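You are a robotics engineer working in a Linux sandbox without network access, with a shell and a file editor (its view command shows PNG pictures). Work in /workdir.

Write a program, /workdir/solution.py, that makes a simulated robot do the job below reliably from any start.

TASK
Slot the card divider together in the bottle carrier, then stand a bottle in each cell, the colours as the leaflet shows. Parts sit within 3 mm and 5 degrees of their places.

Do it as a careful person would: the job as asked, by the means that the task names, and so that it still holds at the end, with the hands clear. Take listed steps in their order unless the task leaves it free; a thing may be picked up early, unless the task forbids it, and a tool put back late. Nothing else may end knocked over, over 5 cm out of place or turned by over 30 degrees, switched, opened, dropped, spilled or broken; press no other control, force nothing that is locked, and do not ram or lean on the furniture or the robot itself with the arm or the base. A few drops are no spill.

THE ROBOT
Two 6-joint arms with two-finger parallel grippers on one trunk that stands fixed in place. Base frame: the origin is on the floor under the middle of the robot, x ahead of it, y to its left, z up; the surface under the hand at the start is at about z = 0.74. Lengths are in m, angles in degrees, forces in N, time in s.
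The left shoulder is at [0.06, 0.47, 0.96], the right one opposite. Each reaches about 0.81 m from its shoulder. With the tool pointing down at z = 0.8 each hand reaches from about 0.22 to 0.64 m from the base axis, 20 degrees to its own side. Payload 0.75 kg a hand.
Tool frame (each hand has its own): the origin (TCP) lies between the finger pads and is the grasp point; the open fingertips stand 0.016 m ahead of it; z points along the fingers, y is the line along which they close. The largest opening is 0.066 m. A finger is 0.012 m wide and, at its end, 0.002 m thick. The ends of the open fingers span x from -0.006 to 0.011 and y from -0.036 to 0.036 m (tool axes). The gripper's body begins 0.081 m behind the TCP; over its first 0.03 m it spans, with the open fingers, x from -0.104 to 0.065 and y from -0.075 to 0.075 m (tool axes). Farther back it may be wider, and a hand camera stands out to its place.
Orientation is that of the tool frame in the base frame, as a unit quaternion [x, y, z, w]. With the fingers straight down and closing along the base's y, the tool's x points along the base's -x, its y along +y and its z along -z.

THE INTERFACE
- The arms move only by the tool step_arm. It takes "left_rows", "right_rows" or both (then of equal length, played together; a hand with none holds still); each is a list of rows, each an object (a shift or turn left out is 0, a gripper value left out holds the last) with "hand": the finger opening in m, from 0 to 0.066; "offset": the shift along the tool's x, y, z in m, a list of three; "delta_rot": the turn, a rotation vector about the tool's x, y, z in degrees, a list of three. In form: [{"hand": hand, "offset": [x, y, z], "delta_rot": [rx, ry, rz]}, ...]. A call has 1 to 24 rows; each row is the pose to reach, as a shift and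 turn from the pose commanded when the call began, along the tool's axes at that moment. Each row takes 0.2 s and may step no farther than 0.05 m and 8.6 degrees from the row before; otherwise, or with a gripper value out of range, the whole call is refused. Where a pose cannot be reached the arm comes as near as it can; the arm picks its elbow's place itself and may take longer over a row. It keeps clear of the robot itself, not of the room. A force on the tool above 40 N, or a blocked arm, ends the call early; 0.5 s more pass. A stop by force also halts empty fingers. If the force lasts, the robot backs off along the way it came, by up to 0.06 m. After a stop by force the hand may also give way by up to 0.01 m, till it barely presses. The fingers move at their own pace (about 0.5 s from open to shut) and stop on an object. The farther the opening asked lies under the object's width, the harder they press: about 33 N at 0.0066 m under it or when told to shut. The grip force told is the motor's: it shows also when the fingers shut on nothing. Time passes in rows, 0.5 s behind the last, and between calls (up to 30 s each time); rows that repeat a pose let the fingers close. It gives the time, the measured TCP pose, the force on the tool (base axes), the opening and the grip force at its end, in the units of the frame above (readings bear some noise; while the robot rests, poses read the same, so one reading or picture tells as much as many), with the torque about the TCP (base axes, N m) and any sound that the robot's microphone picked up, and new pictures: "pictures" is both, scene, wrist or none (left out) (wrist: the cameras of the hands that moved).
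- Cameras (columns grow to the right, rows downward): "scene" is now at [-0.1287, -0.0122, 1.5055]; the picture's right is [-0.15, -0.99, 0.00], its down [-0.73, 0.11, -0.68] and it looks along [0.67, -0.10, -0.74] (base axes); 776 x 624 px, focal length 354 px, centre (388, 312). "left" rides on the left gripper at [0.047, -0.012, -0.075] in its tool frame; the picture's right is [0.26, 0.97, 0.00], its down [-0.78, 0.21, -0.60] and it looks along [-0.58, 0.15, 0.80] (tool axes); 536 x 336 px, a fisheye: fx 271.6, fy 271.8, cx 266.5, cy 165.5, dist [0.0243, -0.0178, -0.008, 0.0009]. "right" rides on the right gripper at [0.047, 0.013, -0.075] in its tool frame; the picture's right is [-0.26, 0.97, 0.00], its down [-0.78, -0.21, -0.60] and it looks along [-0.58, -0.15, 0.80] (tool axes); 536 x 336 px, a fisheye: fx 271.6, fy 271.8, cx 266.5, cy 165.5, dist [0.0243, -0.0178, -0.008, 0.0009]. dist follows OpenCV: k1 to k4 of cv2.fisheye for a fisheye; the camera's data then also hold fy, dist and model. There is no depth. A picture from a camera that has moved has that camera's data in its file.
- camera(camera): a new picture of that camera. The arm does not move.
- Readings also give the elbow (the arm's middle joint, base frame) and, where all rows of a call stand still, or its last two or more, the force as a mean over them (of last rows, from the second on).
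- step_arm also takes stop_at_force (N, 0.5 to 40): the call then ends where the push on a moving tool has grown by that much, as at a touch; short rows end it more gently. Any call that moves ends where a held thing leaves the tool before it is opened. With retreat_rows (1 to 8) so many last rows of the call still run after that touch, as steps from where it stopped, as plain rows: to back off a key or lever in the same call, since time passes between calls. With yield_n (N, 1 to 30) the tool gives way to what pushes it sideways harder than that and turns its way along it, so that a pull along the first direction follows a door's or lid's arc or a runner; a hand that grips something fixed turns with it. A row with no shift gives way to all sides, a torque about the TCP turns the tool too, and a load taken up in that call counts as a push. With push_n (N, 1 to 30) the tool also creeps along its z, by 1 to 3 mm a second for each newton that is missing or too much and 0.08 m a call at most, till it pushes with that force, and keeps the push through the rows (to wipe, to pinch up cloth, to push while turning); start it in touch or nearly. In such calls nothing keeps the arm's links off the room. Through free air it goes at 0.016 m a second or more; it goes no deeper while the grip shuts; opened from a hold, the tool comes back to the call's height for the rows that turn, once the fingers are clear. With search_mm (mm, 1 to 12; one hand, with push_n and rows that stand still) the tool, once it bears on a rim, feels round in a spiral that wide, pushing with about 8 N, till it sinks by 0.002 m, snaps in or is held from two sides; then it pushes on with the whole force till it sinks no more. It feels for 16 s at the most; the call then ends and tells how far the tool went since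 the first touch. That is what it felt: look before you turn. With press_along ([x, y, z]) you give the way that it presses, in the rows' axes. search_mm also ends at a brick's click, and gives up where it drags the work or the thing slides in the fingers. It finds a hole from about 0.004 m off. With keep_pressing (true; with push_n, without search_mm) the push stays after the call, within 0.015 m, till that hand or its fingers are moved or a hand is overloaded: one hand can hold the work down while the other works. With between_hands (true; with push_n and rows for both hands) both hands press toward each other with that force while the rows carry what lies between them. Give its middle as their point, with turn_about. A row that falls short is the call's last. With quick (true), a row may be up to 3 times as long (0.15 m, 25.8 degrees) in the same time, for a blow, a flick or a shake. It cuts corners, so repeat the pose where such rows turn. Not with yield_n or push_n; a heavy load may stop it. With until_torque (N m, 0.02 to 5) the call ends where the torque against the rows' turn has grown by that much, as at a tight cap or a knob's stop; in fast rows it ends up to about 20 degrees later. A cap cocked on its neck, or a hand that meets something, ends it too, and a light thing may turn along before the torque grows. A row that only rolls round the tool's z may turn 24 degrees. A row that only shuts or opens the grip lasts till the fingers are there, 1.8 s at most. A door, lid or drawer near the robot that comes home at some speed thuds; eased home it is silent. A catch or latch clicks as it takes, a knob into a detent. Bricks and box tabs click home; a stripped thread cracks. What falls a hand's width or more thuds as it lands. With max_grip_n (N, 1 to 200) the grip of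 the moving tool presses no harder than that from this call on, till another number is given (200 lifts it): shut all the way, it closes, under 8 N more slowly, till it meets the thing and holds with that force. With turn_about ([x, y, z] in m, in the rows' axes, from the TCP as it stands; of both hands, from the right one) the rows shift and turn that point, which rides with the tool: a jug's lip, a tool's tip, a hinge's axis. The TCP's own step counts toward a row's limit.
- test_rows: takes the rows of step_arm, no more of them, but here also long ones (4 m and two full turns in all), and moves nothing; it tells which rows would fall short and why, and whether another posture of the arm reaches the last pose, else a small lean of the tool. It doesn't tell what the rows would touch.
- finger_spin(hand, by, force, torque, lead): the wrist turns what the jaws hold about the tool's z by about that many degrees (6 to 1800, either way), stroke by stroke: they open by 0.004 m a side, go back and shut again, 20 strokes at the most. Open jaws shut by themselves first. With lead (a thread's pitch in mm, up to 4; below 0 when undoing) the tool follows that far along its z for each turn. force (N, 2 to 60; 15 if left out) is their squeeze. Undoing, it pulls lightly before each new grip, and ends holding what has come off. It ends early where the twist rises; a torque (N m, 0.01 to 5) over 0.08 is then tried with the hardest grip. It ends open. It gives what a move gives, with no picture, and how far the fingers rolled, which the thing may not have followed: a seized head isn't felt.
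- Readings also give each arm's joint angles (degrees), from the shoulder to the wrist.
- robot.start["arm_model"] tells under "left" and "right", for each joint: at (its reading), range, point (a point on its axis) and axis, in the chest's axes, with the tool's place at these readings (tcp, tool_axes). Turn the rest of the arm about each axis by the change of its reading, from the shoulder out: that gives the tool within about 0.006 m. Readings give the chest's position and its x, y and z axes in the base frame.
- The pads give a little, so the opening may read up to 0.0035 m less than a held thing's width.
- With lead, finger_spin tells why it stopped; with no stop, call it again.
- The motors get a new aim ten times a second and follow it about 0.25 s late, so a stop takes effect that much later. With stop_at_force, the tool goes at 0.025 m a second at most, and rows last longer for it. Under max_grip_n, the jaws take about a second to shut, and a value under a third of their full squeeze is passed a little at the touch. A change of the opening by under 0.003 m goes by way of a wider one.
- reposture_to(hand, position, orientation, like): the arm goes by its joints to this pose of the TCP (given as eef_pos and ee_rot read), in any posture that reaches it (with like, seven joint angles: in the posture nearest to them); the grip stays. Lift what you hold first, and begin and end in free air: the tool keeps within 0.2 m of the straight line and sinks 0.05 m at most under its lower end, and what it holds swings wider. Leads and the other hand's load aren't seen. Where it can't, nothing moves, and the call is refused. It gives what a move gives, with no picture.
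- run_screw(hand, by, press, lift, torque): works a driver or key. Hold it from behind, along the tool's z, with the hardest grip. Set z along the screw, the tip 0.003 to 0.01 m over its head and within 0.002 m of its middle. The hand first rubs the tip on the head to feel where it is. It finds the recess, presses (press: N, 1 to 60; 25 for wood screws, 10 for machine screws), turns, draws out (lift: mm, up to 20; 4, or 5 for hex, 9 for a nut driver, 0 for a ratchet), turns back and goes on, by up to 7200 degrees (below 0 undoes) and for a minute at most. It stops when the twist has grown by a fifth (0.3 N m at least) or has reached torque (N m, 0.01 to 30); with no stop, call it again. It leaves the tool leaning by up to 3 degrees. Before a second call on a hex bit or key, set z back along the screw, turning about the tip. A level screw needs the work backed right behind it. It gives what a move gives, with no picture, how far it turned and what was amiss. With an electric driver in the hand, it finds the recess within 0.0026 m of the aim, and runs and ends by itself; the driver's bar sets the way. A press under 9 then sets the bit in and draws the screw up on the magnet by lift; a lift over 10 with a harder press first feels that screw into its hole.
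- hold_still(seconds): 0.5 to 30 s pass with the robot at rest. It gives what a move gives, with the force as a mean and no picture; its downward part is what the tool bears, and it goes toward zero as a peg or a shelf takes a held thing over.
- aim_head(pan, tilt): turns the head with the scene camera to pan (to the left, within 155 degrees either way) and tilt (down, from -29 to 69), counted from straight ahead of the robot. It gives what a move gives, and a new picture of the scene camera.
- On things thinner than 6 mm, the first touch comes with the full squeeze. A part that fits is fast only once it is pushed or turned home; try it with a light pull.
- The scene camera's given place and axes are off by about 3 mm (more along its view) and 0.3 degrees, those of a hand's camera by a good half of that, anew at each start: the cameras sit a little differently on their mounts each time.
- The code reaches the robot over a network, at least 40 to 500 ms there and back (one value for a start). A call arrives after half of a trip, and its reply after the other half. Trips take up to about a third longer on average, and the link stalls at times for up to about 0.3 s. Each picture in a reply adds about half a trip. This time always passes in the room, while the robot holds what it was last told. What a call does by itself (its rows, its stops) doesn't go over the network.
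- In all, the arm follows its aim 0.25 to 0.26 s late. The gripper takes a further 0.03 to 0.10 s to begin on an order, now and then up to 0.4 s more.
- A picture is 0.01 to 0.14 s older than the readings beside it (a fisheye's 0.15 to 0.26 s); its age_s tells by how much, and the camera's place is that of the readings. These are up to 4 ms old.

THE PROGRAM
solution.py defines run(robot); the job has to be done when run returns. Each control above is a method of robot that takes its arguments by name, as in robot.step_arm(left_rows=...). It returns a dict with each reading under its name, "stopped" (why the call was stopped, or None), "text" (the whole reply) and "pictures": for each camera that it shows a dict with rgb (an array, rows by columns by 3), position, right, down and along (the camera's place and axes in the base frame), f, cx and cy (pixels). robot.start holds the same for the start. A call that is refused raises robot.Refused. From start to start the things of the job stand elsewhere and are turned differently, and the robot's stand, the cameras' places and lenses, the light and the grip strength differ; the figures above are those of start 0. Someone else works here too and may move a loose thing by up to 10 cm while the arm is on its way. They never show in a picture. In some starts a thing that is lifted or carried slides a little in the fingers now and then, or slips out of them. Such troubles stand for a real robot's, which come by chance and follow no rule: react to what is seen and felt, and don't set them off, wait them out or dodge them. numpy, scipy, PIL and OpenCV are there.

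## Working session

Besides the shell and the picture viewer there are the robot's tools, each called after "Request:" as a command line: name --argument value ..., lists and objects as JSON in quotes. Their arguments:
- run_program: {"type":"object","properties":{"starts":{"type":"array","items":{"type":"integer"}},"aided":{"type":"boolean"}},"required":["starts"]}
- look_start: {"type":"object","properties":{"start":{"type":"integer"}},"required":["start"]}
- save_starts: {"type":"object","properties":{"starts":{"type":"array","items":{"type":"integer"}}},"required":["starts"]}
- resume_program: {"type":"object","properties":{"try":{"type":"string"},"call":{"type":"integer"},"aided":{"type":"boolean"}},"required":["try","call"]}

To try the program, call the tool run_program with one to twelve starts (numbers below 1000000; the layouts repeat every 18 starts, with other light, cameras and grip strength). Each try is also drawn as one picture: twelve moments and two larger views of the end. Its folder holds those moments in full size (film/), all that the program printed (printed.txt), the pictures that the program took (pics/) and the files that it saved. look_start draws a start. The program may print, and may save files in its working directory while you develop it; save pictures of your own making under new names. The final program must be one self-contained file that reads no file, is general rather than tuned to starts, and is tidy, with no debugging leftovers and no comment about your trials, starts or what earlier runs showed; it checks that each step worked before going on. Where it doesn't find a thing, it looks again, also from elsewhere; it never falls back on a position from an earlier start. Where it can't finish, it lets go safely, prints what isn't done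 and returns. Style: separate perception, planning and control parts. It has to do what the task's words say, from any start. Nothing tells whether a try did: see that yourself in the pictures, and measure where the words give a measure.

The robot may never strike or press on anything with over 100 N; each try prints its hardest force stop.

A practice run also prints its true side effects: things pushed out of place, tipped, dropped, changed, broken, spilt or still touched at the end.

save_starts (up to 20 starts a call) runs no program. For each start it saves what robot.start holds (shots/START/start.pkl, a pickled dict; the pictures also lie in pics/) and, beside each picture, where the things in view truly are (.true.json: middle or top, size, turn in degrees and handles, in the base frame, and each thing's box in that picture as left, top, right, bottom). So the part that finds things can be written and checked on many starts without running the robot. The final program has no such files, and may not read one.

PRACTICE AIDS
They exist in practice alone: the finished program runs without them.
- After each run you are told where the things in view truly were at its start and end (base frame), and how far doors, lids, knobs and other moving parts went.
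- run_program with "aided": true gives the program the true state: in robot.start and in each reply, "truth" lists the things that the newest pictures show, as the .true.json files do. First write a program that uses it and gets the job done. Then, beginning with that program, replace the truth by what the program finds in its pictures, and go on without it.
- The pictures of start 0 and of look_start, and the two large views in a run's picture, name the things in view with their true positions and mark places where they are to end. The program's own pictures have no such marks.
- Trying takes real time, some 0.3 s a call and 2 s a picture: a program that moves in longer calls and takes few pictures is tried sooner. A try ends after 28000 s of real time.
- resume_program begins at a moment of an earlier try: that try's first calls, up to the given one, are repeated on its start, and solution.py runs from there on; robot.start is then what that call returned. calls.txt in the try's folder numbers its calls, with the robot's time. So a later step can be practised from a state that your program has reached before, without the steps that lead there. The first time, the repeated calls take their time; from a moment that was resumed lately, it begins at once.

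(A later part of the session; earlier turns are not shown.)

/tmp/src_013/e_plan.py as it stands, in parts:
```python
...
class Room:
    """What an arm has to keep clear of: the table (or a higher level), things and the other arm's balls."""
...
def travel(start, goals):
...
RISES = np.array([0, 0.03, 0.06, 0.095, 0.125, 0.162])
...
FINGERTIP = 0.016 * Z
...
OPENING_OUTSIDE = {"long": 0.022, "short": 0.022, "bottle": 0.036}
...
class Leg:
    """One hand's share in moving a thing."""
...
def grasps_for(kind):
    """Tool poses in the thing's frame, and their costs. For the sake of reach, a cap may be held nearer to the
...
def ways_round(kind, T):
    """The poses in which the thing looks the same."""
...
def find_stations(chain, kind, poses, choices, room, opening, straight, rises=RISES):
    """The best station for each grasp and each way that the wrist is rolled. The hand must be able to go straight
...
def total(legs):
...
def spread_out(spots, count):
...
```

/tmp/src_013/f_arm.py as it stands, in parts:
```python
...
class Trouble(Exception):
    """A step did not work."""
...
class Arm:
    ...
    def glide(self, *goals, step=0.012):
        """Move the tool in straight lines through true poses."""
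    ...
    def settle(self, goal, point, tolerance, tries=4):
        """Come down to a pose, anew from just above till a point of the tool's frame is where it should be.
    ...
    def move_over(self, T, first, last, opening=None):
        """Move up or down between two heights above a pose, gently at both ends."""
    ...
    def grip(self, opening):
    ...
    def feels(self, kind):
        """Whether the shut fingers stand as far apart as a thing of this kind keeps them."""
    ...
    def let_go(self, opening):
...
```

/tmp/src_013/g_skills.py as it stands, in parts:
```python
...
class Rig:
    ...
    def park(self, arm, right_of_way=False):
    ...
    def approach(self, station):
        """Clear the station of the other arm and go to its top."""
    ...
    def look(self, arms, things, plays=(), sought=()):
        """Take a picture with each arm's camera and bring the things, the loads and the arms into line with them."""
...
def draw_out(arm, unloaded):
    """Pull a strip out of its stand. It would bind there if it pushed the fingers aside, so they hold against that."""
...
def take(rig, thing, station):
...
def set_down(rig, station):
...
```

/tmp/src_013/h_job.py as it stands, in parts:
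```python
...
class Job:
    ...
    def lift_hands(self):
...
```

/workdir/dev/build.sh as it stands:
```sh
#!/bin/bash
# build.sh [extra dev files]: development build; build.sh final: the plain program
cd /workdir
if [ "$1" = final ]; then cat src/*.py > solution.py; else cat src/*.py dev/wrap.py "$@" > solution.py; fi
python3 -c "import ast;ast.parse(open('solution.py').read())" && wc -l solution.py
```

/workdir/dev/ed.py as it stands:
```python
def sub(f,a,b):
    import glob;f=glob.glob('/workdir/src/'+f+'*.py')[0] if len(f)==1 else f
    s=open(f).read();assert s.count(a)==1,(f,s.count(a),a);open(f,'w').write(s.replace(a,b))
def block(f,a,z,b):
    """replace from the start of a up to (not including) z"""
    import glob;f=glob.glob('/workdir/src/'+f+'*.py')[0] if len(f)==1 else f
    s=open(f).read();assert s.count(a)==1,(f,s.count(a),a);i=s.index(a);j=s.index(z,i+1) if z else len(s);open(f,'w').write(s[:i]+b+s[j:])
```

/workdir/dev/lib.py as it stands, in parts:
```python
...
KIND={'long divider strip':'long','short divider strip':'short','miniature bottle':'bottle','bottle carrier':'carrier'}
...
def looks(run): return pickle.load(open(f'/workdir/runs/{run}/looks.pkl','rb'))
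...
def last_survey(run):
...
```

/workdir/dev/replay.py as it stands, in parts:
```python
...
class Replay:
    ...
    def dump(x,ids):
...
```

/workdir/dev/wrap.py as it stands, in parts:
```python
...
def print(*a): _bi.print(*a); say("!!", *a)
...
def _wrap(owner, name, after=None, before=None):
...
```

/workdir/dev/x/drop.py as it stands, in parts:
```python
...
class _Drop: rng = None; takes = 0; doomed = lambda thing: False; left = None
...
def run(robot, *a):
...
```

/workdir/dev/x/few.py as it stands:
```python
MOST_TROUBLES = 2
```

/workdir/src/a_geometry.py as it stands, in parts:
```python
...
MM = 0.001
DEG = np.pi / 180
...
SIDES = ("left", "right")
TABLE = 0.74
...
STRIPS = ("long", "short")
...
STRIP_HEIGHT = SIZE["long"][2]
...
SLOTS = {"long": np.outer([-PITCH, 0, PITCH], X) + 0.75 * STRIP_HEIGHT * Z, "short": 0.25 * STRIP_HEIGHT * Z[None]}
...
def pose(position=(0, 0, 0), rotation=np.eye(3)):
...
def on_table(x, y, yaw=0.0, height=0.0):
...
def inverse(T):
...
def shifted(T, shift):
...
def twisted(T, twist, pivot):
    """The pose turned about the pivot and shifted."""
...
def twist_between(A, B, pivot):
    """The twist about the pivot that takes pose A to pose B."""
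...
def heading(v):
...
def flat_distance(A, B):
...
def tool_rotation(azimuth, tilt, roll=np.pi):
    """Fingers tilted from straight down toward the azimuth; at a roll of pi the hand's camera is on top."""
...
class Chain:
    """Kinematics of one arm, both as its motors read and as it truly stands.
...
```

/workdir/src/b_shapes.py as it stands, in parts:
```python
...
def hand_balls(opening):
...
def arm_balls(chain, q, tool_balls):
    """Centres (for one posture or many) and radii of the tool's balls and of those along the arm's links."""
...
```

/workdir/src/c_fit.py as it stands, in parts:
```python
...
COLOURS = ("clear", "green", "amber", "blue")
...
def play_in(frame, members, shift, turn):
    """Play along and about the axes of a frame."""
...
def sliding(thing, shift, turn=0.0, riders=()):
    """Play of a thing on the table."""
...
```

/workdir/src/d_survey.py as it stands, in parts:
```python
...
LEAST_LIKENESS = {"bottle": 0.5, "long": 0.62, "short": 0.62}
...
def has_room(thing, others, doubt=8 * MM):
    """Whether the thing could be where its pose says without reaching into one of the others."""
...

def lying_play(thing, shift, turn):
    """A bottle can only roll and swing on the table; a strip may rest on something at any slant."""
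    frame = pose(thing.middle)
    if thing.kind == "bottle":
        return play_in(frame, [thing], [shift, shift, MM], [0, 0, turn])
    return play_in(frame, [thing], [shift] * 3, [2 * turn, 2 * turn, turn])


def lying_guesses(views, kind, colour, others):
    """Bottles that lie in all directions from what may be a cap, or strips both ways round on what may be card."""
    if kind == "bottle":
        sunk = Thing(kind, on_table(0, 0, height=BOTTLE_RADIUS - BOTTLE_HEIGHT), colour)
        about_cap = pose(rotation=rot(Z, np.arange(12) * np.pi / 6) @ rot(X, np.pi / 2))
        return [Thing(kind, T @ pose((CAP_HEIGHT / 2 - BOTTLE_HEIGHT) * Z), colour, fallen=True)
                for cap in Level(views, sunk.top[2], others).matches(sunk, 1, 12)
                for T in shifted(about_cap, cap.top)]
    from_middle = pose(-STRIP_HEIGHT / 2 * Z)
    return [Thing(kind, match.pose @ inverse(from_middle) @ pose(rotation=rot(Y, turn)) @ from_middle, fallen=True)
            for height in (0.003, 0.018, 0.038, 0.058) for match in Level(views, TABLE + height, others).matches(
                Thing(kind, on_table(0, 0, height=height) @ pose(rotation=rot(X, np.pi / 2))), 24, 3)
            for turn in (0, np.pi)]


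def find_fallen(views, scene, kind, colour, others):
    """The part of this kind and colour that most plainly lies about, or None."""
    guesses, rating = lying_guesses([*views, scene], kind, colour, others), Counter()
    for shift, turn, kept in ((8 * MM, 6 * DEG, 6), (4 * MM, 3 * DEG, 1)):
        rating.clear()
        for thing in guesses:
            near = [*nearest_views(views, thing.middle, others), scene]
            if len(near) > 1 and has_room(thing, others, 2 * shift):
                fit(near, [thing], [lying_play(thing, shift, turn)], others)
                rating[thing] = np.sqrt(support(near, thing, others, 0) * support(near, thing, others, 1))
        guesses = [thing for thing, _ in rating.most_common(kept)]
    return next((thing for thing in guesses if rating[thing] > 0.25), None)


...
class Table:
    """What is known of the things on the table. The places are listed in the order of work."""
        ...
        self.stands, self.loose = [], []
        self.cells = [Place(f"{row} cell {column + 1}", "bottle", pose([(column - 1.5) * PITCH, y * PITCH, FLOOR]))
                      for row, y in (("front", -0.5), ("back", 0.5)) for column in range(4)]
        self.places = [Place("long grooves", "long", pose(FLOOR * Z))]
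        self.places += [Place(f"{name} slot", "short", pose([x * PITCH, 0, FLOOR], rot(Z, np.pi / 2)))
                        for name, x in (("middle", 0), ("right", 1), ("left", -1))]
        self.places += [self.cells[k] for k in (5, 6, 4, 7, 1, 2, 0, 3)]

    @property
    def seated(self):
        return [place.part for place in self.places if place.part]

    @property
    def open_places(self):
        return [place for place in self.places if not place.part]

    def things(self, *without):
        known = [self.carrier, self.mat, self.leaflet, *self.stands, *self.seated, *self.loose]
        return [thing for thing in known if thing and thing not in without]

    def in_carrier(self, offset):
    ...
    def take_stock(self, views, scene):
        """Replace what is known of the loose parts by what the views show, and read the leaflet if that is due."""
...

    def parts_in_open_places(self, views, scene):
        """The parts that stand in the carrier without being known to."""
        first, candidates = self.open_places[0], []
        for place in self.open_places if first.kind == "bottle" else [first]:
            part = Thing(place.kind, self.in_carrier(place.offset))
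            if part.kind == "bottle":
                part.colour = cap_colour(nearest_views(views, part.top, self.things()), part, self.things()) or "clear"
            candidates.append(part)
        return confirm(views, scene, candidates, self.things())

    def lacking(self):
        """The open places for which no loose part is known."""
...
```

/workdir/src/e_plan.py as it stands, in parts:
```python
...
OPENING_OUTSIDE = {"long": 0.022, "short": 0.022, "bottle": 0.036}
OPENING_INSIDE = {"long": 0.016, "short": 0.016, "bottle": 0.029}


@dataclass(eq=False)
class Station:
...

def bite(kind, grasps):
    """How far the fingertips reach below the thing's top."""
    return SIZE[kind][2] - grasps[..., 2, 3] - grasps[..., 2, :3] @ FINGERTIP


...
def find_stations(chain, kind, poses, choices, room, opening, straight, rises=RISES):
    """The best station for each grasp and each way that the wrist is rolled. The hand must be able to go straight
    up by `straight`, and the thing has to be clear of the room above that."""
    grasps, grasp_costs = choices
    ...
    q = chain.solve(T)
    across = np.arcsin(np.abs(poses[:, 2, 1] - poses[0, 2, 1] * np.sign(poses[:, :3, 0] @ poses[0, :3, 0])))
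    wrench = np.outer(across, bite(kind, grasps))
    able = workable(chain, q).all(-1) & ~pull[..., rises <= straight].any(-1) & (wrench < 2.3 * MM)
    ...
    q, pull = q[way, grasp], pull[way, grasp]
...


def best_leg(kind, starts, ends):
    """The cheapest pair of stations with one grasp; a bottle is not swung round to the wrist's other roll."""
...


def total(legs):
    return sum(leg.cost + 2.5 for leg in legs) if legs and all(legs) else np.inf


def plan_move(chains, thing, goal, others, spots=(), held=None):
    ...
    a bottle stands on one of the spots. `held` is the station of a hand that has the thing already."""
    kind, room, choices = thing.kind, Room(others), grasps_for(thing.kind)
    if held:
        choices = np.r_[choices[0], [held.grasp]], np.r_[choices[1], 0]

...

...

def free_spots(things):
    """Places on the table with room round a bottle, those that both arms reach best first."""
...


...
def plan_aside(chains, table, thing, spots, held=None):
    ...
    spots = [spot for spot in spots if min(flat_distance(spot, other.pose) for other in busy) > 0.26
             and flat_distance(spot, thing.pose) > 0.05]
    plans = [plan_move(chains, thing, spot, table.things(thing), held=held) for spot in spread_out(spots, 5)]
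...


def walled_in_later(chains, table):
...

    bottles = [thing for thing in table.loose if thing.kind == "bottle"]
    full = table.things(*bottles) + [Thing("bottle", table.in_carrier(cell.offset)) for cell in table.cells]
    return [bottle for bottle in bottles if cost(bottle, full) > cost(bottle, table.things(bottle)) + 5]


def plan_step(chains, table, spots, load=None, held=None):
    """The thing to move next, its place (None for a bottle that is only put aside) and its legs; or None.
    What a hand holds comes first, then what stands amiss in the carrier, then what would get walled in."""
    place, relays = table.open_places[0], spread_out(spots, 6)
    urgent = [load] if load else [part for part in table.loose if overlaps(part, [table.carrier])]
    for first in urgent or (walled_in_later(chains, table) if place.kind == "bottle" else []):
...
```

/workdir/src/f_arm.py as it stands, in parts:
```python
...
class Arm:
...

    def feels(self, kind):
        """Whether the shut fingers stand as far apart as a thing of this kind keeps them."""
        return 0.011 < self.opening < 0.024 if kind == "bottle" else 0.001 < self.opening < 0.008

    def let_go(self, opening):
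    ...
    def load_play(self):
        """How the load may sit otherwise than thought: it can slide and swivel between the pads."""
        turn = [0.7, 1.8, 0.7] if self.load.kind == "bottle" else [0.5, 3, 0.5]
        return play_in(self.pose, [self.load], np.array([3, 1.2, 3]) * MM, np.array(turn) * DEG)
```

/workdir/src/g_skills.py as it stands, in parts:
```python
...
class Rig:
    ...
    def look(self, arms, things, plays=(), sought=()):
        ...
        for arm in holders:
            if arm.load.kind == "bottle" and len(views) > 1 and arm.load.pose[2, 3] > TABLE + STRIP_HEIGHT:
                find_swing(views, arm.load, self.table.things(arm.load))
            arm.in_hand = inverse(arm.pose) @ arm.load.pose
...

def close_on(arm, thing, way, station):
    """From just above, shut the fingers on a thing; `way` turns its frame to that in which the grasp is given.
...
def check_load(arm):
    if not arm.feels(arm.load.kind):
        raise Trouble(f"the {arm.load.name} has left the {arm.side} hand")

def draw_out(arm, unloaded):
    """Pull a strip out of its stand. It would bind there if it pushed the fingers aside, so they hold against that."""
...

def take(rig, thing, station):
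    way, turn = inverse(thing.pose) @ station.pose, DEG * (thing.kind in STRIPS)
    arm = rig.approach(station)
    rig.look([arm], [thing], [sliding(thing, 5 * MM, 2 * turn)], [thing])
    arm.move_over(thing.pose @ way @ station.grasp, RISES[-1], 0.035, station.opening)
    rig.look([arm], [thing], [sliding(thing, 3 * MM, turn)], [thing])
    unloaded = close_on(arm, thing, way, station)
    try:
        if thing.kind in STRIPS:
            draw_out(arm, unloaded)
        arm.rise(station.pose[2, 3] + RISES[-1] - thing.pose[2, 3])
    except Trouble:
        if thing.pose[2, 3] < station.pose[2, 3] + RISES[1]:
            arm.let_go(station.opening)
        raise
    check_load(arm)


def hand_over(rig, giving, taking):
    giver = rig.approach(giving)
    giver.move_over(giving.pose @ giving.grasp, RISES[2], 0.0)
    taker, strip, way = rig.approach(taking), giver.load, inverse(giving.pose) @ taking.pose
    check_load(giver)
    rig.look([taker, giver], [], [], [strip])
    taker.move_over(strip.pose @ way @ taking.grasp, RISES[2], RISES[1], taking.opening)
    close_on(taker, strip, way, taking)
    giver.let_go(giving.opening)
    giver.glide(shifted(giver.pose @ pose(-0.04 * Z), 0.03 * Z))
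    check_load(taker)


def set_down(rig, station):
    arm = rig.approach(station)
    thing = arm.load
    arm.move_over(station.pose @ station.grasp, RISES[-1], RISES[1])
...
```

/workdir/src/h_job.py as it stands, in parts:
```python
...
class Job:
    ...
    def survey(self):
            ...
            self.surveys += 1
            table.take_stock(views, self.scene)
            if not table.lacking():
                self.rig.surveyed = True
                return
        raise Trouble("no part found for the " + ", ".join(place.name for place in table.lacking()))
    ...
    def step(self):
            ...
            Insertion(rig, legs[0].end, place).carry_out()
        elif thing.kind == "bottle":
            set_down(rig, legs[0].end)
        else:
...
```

View /workdir/dev/a.png

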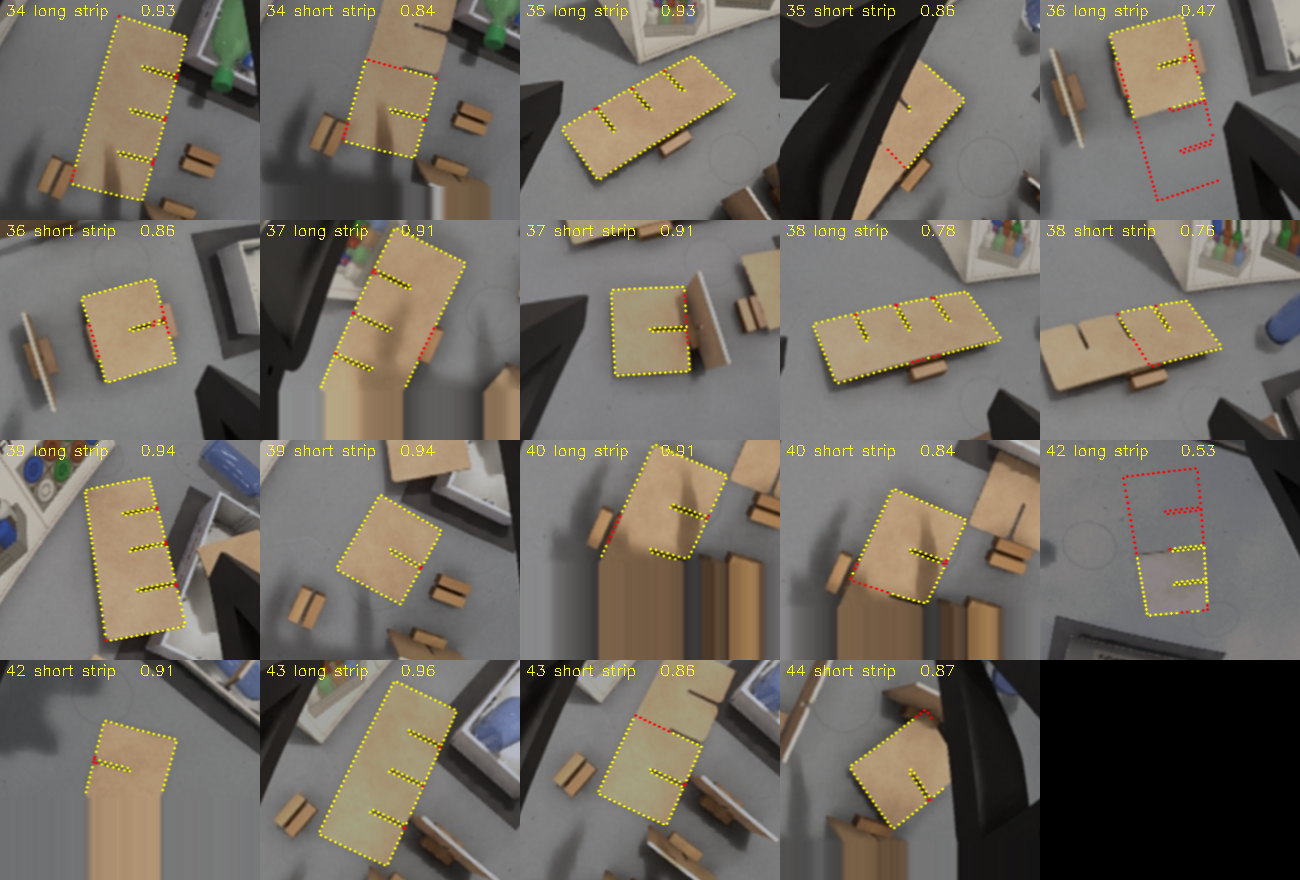

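```bash
cd /workdir/dev && OMP_NUM_THREADS=1 python3 - <<'EOF'
from ed import *
block('d','def lying_play(','def lying_guesses(','''def loose_play(part, shift, turn):
    """Play of a loose part; a fallen strip may rest on something at any slant."""
    if not part.fallen:
        return sliding(part, shift, turn * (part.kind in STRIPS))
    rise, slant = (MM, 0) if part.kind == "bottle" else (shift, 2 * turn)
    return play_in(pose(part.middle), [part], [shift, shift, rise], [slant, slant, turn])


''')
sub('d','[lying_play(thing, shift, turn)]','[loose_play(thing, shift, turn)]')
sub('d','rating[thing] > 0.25','rating[thing] > 0.9 * LEAST_LIKENESS[kind]')
sub('d','''    def parts_in_open_places(''','''    def add_fallen(self, views, scene):
        """Look for the lacking parts among what lies about."""
        for place in self.lacking():
            if place.colour or place.kind in STRIPS:
                part = find_fallen(views, scene, place.kind, place.colour, self.things())
                self.loose += [part] if part else []

    def parts_in_open_places(''')
sub('h','''            table.take_stock(views, self.scene)
''','''            table.take_stock(views, self.scene)
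            if self.surveys > 1:
                table.add_fallen(views, self.scene)
''')
sub('e','''OPENING_INSIDE = {"long": 0.016, "short": 0.016, "bottle": 0.029}
''','''OPENING_INSIDE = {"long": 0.016, "short": 0.016, "bottle": 0.029}
OPENING_FALLEN = 0.054
OVER_CARD = 7 * MM
''')
sub('e','''def bite(kind, grasps):''','''def grasps_for_fallen(kind):
    """As grasps_for: round a bottle's body; or over the edge of a strip's end tab, one fingertip before the slot."""
    leans, rolls = np.mgrid[-48:49:12, 0:181:180].reshape(2, -1) * DEG
    if kind == "bottle":
        holds = [([0, 0, height], 0.0, setback, 150 * setback + 30 * abs(height - 0.055))
                 for height in (0.025, 0.055, 0.075) for setback in (3 * MM, 10 * MM)]
    else:
        x, _, z = SLOTS[kind][-1]
        edge = z + np.sign(z - STRIP_HEIGHT / 2) * (STRIP_HEIGHT / 4 + 3 * MM)
        holds = [([side * (x + MM + OPENING_FALLEN / 2), -OVER_CARD, edge], np.pi / 2, FINGERTIP[2], 0) for side in (-1, 1)]
        leans = leans * 0.8
    return (np.concatenate([pose(point, tool_rotation(azimuth, np.pi / 2 + leans, rolls)) @ pose(-setback * Z)
                            for point, azimuth, setback, _ in holds]),
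            np.concatenate([cost + (leans / DEG / 20) ** 2 for *_, cost in holds]))


def bite(kind, grasps):''')
sub('e','''    across = np.arcsin(np.abs(poses[:, 2, 1] - poses[0, 2, 1] * np.sign(poses[:, :3, 0] @ poses[0, :3, 0])))
''','''    across = np.linalg.norm(poses[:, :3, 2] - poses[0, :3, 2], axis=1)
''')
block('e','def best_leg(','def total(','''def all_legs(starts, ends):
    """The pairs of stations with one grasp, the cheapest first."""
    return sorted((Leg(a, b, a.cost + b.cost + 0.2 * travel(a.joints[-1], b.joints[-1]))
                   for (grasp, _), a in starts.items() for (other_grasp, _), b in ends.items() if grasp == other_grasp),
                  key=lambda leg: leg.cost)


def best_leg(kind, starts, ends):
    """The cheapest leg or None; a bottle is not swung round to the wrist's other roll."""
    return next((leg for leg in all_legs(starts, ends)
                 if kind != "bottle" or leg.start.joints[0, 5] * leg.end.joints[0, 5] > 0), None)


''')
sub('e','''    kind, room, choices = thing.kind, Room(others), grasps_for(thing.kind)
    if held:
''','''    if thing.fallen:
        return plan_rescue(chains, thing, others, held)
    kind, room, choices = thing.kind, Room(others), grasps_for(thing.kind)
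    if held:
''')
sub('e','''def free_spots(things):''','''def plan_rescue(chains, thing, others, held=None):
    """The legs by which one hand picks up a fallen part and holds it upright for the other to take; or None."""
    kind, room, plans = thing.kind, Room(others), []
    choices = (held.grasp[None], np.zeros(1)) if held else grasps_for_fallen(kind)
    for giver, taker in itertools.permutations(chains, 2):
        if held:
            starts = {(0, True): held} if held.chain is giver else {}
        else:
            starts = find_stations(giver, kind, ways_round(kind, thing.pose), choices, room, OPENING_FALLEN, RISES[1])
        for x, height in itertools.product((0.36, 0.46), (0.2, 0.3)) if starts else ():
            upright = ways_round("bottle", on_table(x, 0, height=height))
            ends = find_stations(giver, kind, upright, choices, room, OPENING_FALLEN, 1.0, RISES[:3])
            for leg in all_legs(starts, ends)[:4]:
                beside = Room(others, arm_balls(giver, leg.end.joints[0], hand_balls(OPENING_FALLEN)))
                takings = find_stations(taker, kind, ways_round(kind, leg.end.pose), grasps_for(kind), beside,
                                        OPENING_OUTSIDE[kind], 1.0, RISES[:3])
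                plans += [[leg, Leg(taking, taking, taking.cost)] for taking in takings.values()]
    return min(plans, key=total, default=None)


def free_spots(things):''')
sub('e','''    What a hand holds comes first, then what stands amiss in the carrier, then what would get walled in."""
    place, relays = table.open_places[0], spread_out(spots, 6)
''','''    What a hand holds comes first, then a fallen bottle, what stands amiss in the carrier or would get walled in."""
    place, relays = table.open_places[0], spread_out(spots, 6)
    for part in [load] if load else table.loose:
        legs = part.fallen and part.kind == "bottle" and plan_rescue(chains, part, table.things(part), held)
        if legs:
            return part, None, legs
''')
sub('e','''    bottles = [thing for thing in table.loose if thing.kind == "bottle"]
    full =''','''    bottles = table.standing_bottles
    full =''')
sub('e','''        bottles = [thing for thing in table.loose if thing.kind == "bottle"]
        free_part''','''        bottles = table.standing_bottles
        free_part''')
sub('d','''    def things(self, *without):''','''    @property
    def standing_bottles(self):
        return [part for part in self.loose if part.kind == "bottle" and not part.fallen]

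    def things(self, *without):''')
sub('e','''             and flat_distance(spot, thing.pose) > 0.05]''','''             and flat_distance(spot, thing.pose) > 0.05 and has_room(replace(thing, pose=spot), table.things(thing), 0)]''')
sub('f','''    def feels(self, kind):
        """Whether the shut fingers stand as far apart as a thing of this kind keeps them."""
        return 0.011 < self.opening < 0.024 if kind == "bottle" else 0.001 < self.opening < 0.008
''','''    def feels(self, thing):
        """Whether the shut fingers stand as far apart as the thing keeps them."""
        low, high = (0.011, 0.024) if thing.kind == "bottle" else (0.001, 0.008)
        return low < self.opening < high or (thing.fallen and 0.034 < self.opening < 0.05)
''')
sub('f','''        turn = [0.7, 1.8, 0.7] if self.load.kind == "bottle" else [0.5, 3, 0.5]
''','''        turn = [2, 3, 1] if self.load.fallen else [0.7, 1.8, 0.7] if self.load.kind == "bottle" else [0.5, 3, 0.5]
''')
sub('g','''            if arm.load.kind == "bottle" and len(views) > 1 and arm.load.pose[2, 3] > TABLE + STRIP_HEIGHT:
''','''            by_the_cap = arm.load.kind == "bottle" and not arm.load.fallen
            if by_the_cap and len(views) > 1 and arm.load.pose[2, 3] > TABLE + STRIP_HEIGHT:
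''')
block('g','def close_on(','def draw_out(','''def shut_on(arm, thing, station):
    arm.grip(0.0)
    if not arm.feels(thing):
        arm.grip(station.opening)
        raise Trouble(f"the {arm.side} hand missed the {thing.name}")


def close_on(arm, thing, way, station):
    """From just above, shut the fingers on a thing; `way` turns its frame to that in which the grasp is given.
    Gives the tool's pose before they shut."""
    grasp = station.grasp
    arm.settle(thing.pose @ way @ grasp, np.zeros(3), 1.8 * MM)
    unloaded = arm.pose
    shut_on(arm, thing, station)
    # The pads centre the thing and square it, so only its place in their plane is left over.
    offset = twist_between(inverse(grasp), inverse(arm.pose) @ thing.pose @ way, np.zeros(3))
    arm.load, arm.in_hand = thing, twisted(inverse(grasp), offset * [1, 0, 1, 0, 1, 0], np.zeros(3))
    return unloaded


def pinch_tab(arm, strip, way, station):
    """A lying strip is too wide for the hand: run one fingertip into a slot and pinch the tab beside it."""
    frame = strip.pose @ way
    down, inward = (OVER_CARD + 3 * MM) * Y, np.sign(STRIP_HEIGHT / 2 - station.grasp[2, 3]) * 0.018 * Z
    arm.settle(frame @ station.grasp, FINGERTIP, 0.8 * MM)
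    arm.glide(*(frame @ shifted(station.grasp, shift) for shift in (down, down + inward)), step=3 * MM)
    shut_on(arm, strip, station)
    arm.load, arm.in_hand = strip, inverse(arm.pose) @ frame


def check_load(arm):
    if not arm.feels(arm.load):
        raise Trouble(f"the {arm.load.name} has left the {arm.side} hand")


''')
block('g','def take(','def set_down(','''def take(rig, thing, station):
    way = inverse(thing.pose) @ station.pose
    arm = rig.approach(station)
    rig.look([arm], [thing], [loose_play(thing, 5 * MM, 2 * DEG)], [thing])
    arm.move_over(thing.pose @ way @ station.grasp, RISES[-1], 0.035, station.opening)
    rig.look([arm], [thing], [loose_play(thing, 3 * MM, DEG)], [thing])
    unloaded = (pinch_tab if thing.fallen and thing.kind in STRIPS else close_on)(arm, thing, way, station)
    try:
        if thing.kind in STRIPS and not thing.fallen:
            draw_out(arm, unloaded)
        arm.rise(station.pose[2, 3] + RISES[-1] - thing.pose[2, 3])
    except Trouble:
        if thing.pose[2, 3] < station.pose[2, 3] + RISES[1]:
            arm.let_go(station.opening)
        raise
    check_load(arm)


def hand_over(rig, giving, taking):
    giver = rig.approach(giving)
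    giver.move_over(giving.pose @ giving.grasp, RISES[2], 0.0)
    taker, part, way = rig.approach(taking), giver.load, inverse(giving.pose) @ taking.pose
    check_load(giver)
    rig.look([taker, giver], [], [], [part])
    taker.move_over(part.pose @ way @ taking.grasp, RISES[2], RISES[1], taking.opening)
    close_on(taker, part, way, taking)
    back, up = (0.06, 0.0) if part.fallen else (0.04, 0.03)
    part.fallen = False
    giver.let_go(giving.opening)
    giver.glide(shifted(giver.pose @ pose(-back * Z), up * Z))
    check_load(taker)


''')
sub('h','not arm.feels(arm.load.kind)','not arm.feels(arm.load)')
sub('h','''        elif thing.kind == "bottle":
            set_down''','''        elif thing.kind == "bottle" and not thing.fallen:
            set_down''')
EOF
cat > p8.py <<'EOF'
"""p8.py [runs]: whole stock-taking on the last surveys, then plan_rescue for each fallen part"""
from lib import *
from multiprocessing import Pool
cv2.setNumThreads(1)
def one(run):
    f=f'/tmp/p8_{run}.pkl';out=[]
    views,others,scene,truth=last_survey(run)
    if os.path.exists(f) and not os.environ.get('NEW'):t=pickle.load(open(f,'rb'))
    else:
        t=Table();t.carrier,t.mat,t.leaflet=others[:3];t.stands=[o for o in others if o.kind=='stand']
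        for c,k in zip(t.cells,COLOURS+COLOURS[::-1]):c.colour=k
        t.take_stock(views,scene);t.add_fallen(views,scene);pickle.dump(t,open(f,'wb'))
    st=pickle.load(open(f'/workdir/runs/{run}/log.pkl','rb'))[0];ch=[Chain(s,st) for s in SIDES]
    for p in t.loose:
        x=min([x for x in truth if KIND[x['name']]==p.kind],key=lambda x:np.linalg.norm(p.middle-x['centre']));e=(p.middle-x['centre'])/MM
        if np.linalg.norm(e)>16 or (x['tilt']>10)!=p.fallen:out.append(f'{run[-2:]} FALSE {p.name} {p.fallen} {p.middle} {e}')
        elif p.fallen:
            t0=time.process_time();s=f'{run[-2:]} {p.name:13} {p.middle} head {heading(p.pose[:3,2])/DEG:.0f}'
            for wo in ([],[o for o in t.loose if o.kind=='bottle' or o.fallen]):
                L=plan_rescue(ch,p,t.things(p,*wo))
                s+=' | '+(f'{L[0].start.chain.side} lean {np.arccos(-L[0].start.grasp[2,2])/DEG:.0f} {L[0].start.cost:.1f} {L[0].end.cost:.1f} take {np.arccos(-L[1].start.grasp[2,2])/DEG:.0f} {L[1].cost:.1f}' if L else 'NONE')
            out.append(s+' %.1fs'%(time.process_time()-t0))
    return out+[f'{run[-2:]} lacking '+' '.join(p.colour or p.kind for p in t.lacking())]
if __name__=='__main__':
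    with Pool(2) as p:
        for o in p.imap(one,sys.argv[1:] or [r.split('/')[-2] for r in sorted(glob.glob('/workdir/runs/014*/looks.pkl'))]):print(*o,sep='\n',flush=True)
EOF
OMP_NUM_THREADS=1 timeout 570 python3 p8.py
```

```text
34 long strip    [0.54 0.18 0.74] head -171 | NONE | NONE 0.1s
34 amber bottle  [ 0.5  -0.25  0.76] head -65 | right lean 90 2.2 1.5 take 35 0.2 | right lean 90 1.3 0.6 take 35 0.2 5.9s
34 clear bottle  [ 0.59 -0.03  0.76] head -155 | NONE | right lean 66 6.5 3.9 take 35 0.3 2.4s
34 lacking short green green blue
35 long strip    [0.68 0.28 0.75] head 1 | left lean 128 8.9 3.8 take 35 0.2 | left lean 128 8.9 3.8 take 35 0.2 1.8s
35 green bottle  [ 0.58 -0.25  0.76] head 28 | right lean 90 2.9 0.6 take 35 0.2 | right lean 90 1.7 0.6 take 35 0.2 4.2s
35 amber bottle  [ 0.62 -0.15  0.76] head 59 | right lean 102 3.7 1.2 take 35 0.2 | right lean 102 2.8 2.2 take 35 0.2 4.6s
35 lacking clear
36 FALSE clear bottle False [ 0.76 -0.55  0.81] [ 225.05 -315.42   -0.  ]
36 short strip   [0.45 0.25 0.76] head 90 | left lean 90 0.8 0.1 take 35 0.2 | left lean 90 0.8 0.1 take 35 0.2 1.4s
36 green bottle  [ 0.59 -0.1   0.76] head -115 | NONE | right lean 66 4.1 2.8 take 35 0.4 2.0s
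36 amber bottle  [ 0.32 -0.3   0.76] head -40 | right lean 114 4.1 3.2 take 35 0.2 | right lean 90 1.5 0.6 take 35 0.2 4.5s
36 blue bottle   [ 0.42 -0.26  0.76] head 173 | right lean 90 1.2 0.6 take 35 0.2 | right lean 90 1.2 0.6 take 35 0.2 5.6s
36 lacking long short
37 long strip    [0.63 0.28 0.77] head -1 | left lean 90 0.7 0.1 take 35 0.3 | left lean 90 0.7 0.1 take 35 0.3 2.2s
37 short strip   [0.47 0.32 0.76] head 76 | left lean 71 3.0 1.3 take 35 0.2 | left lean 71 3.0 1.3 take 35 0.2 1.5s
37 short strip   [0.48 0.15 0.75] head 92 | NONE | NONE 0.1s
37 blue bottle   [ 0.63 -0.03  0.76] head 154 | NONE | NONE 0.4s
37 lacking green amber
38 FALSE amber bottle False [ 0.62 -0.31  0.81] [14.18  7.62 -0.  ]
38 long strip    [0.69 0.24 0.75] head 0 | NONE | NONE 0.0s
38 green bottle  [ 0.3  -0.22  0.76] head 69 | right lean 90 1.4 0.9 take 35 0.2 | right lean 90 1.4 0.9 take 35 0.2 4.8s
38 lacking blue
39 FALSE clear bottle False [ 0.76 -0.56  0.81] [ 196.1  -117.06   -0.  ]
39 long strip    [0.58 0.01 0.77] head -145 | NONE | NONE 1.0s
39 short strip   [0.53 0.18 0.74] head -6 | left lean 100 2.1 0.7 take 35 0.2 | left lean 100 2.1 0.7 take 35 0.2 1.2s
39 blue bottle   [ 0.48 -0.18  0.76] head 165 | right lean 90 1.4 0.6 take 35 0.2 | right lean 90 1.4 0.6 take 35 0.2 4.4s
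39 lacking short
40 long strip    [0.55 0.28 0.75] head -180 | left lean 100 3.0 0.4 take 35 0.3 | left lean 100 3.0 0.4 take 35 0.3 1.5s
40 amber bottle  [ 0.22 -0.41  0.76] head -71 | right lean 78 3.4 2.1 take 35 0.3 | right lean 78 3.4 2.1 take 35 0.3 4.4s
40 clear bottle  [ 0.43 -0.32  0.76] head 4 | right lean 102 3.8 2.3 take 35 0.2 | right lean 90 1.6 0.9 take 35 0.3 5.6s
40 blue bottle   [ 0.62 -0.07  0.76] head -43 | NONE | NONE 0.7s
40 lacking short green
42 short strip   [0.38 0.01 0.74] head -66 | right lean 90 1.0 0.1 take 35 0.3 | right lean 90 1.0 0.1 take 35 0.3 3.2s
42 blue bottle   [ 0.55 -0.02  0.76] head -99 | NONE | NONE 0.9s
42 clear bottle  [ 0.61 -0.32  0.76] head -99 | right lean 90 2.9 0.9 take 35 0.3 | right lean 90 1.7 0.6 take 35 0.2 4.4s
42 lacking short green blue
43 long strip    [0.59 0.12 0.74] head -164 | NONE | NONE 0.0s
43 clear bottle  [ 0.38 -0.25  0.76] head 46 | right lean 102 3.0 0.9 take 35 0.2 | right lean 90 1.8 0.6 take 35 0.2 4.6s
43 lacking blue
44 short strip   [0.44 0.17 0.76] head -32 | left lean 90 0.7 0.1 take 35 0.3 | left lean 90 0.7 0.1 take 35 0.2 1.1s
44 amber bottle  [ 0.61 -0.14  0.76] head 75 | right lean 102 2.9 2.3 take 35 0.2 | right lean 102 2.9 2.3 take 35 0.2 4.4s
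44 blue bottle   [ 0.57 -0.29  0.76] head 158 | right lean 90 1.4 0.6 take 35 0.2 | right lean 90 1.4 0.6 take 35 0.2 4.1s
44 lacking green amber clear
```

```bash
cd /workdir && cat > dev/x/rescue.py <<'EOF'
MOST_TROUBLES = 4
_work0 = Job.work
def _work(job):
    table = job.table; places = table.places; n = Counter(); kind = ("long", "short")[int(_Drop.rng.integers(2))]
    def doomed(t):
        n[t.kind] += not t.fallen and t.pose[2, 3] < TABLE + .01
        return not t.fallen and t.pose[2, 3] < TABLE + .01 and (n[t.kind] == 1 and t.kind == kind or t.kind == "bottle" and n[t.kind] <= 2)
    _Drop.doomed = doomed
    class _Next(BaseException): pass
    def nxt(r, b, ins):
        if ins.part.kind == kind or ins.place is places[5]: raise _Next
    _wrap(Insertion, "carry_out", nxt)
    for table.places in (places, [p for p in places if p.kind == "bottle"]):
        if table.places is not places:
            print("PHASE 2")
            job.lift_hands()
            for a in job.rig.arms:
                if a.load: job.rig.park(a, True); a.let_go(.06)
            table.places = [p for p in places if p.part or p.kind == "bottle"]; table.stands += [t for t in table.loose if t.kind in STRIPS]
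        try: _work0(job)
        except _Next: print("PHASE OK")
Job.work = _work
Job.finish = lambda job: None
EOF
dev/build.sh dev/x/few.py && export OMP_NUM_THREADS=1 && timeout 300 python3 dev/dry.py 3 2>&1 | tail -5 | cut -c1-300; dev/build.sh dev/x/drop.py dev/x/rescue.py
```

```text
2243 solution.py
Done: the divider and all bottles are in place.
3 sim 656 pics 140 calls 345 cpu 49
2285 solution.py
```

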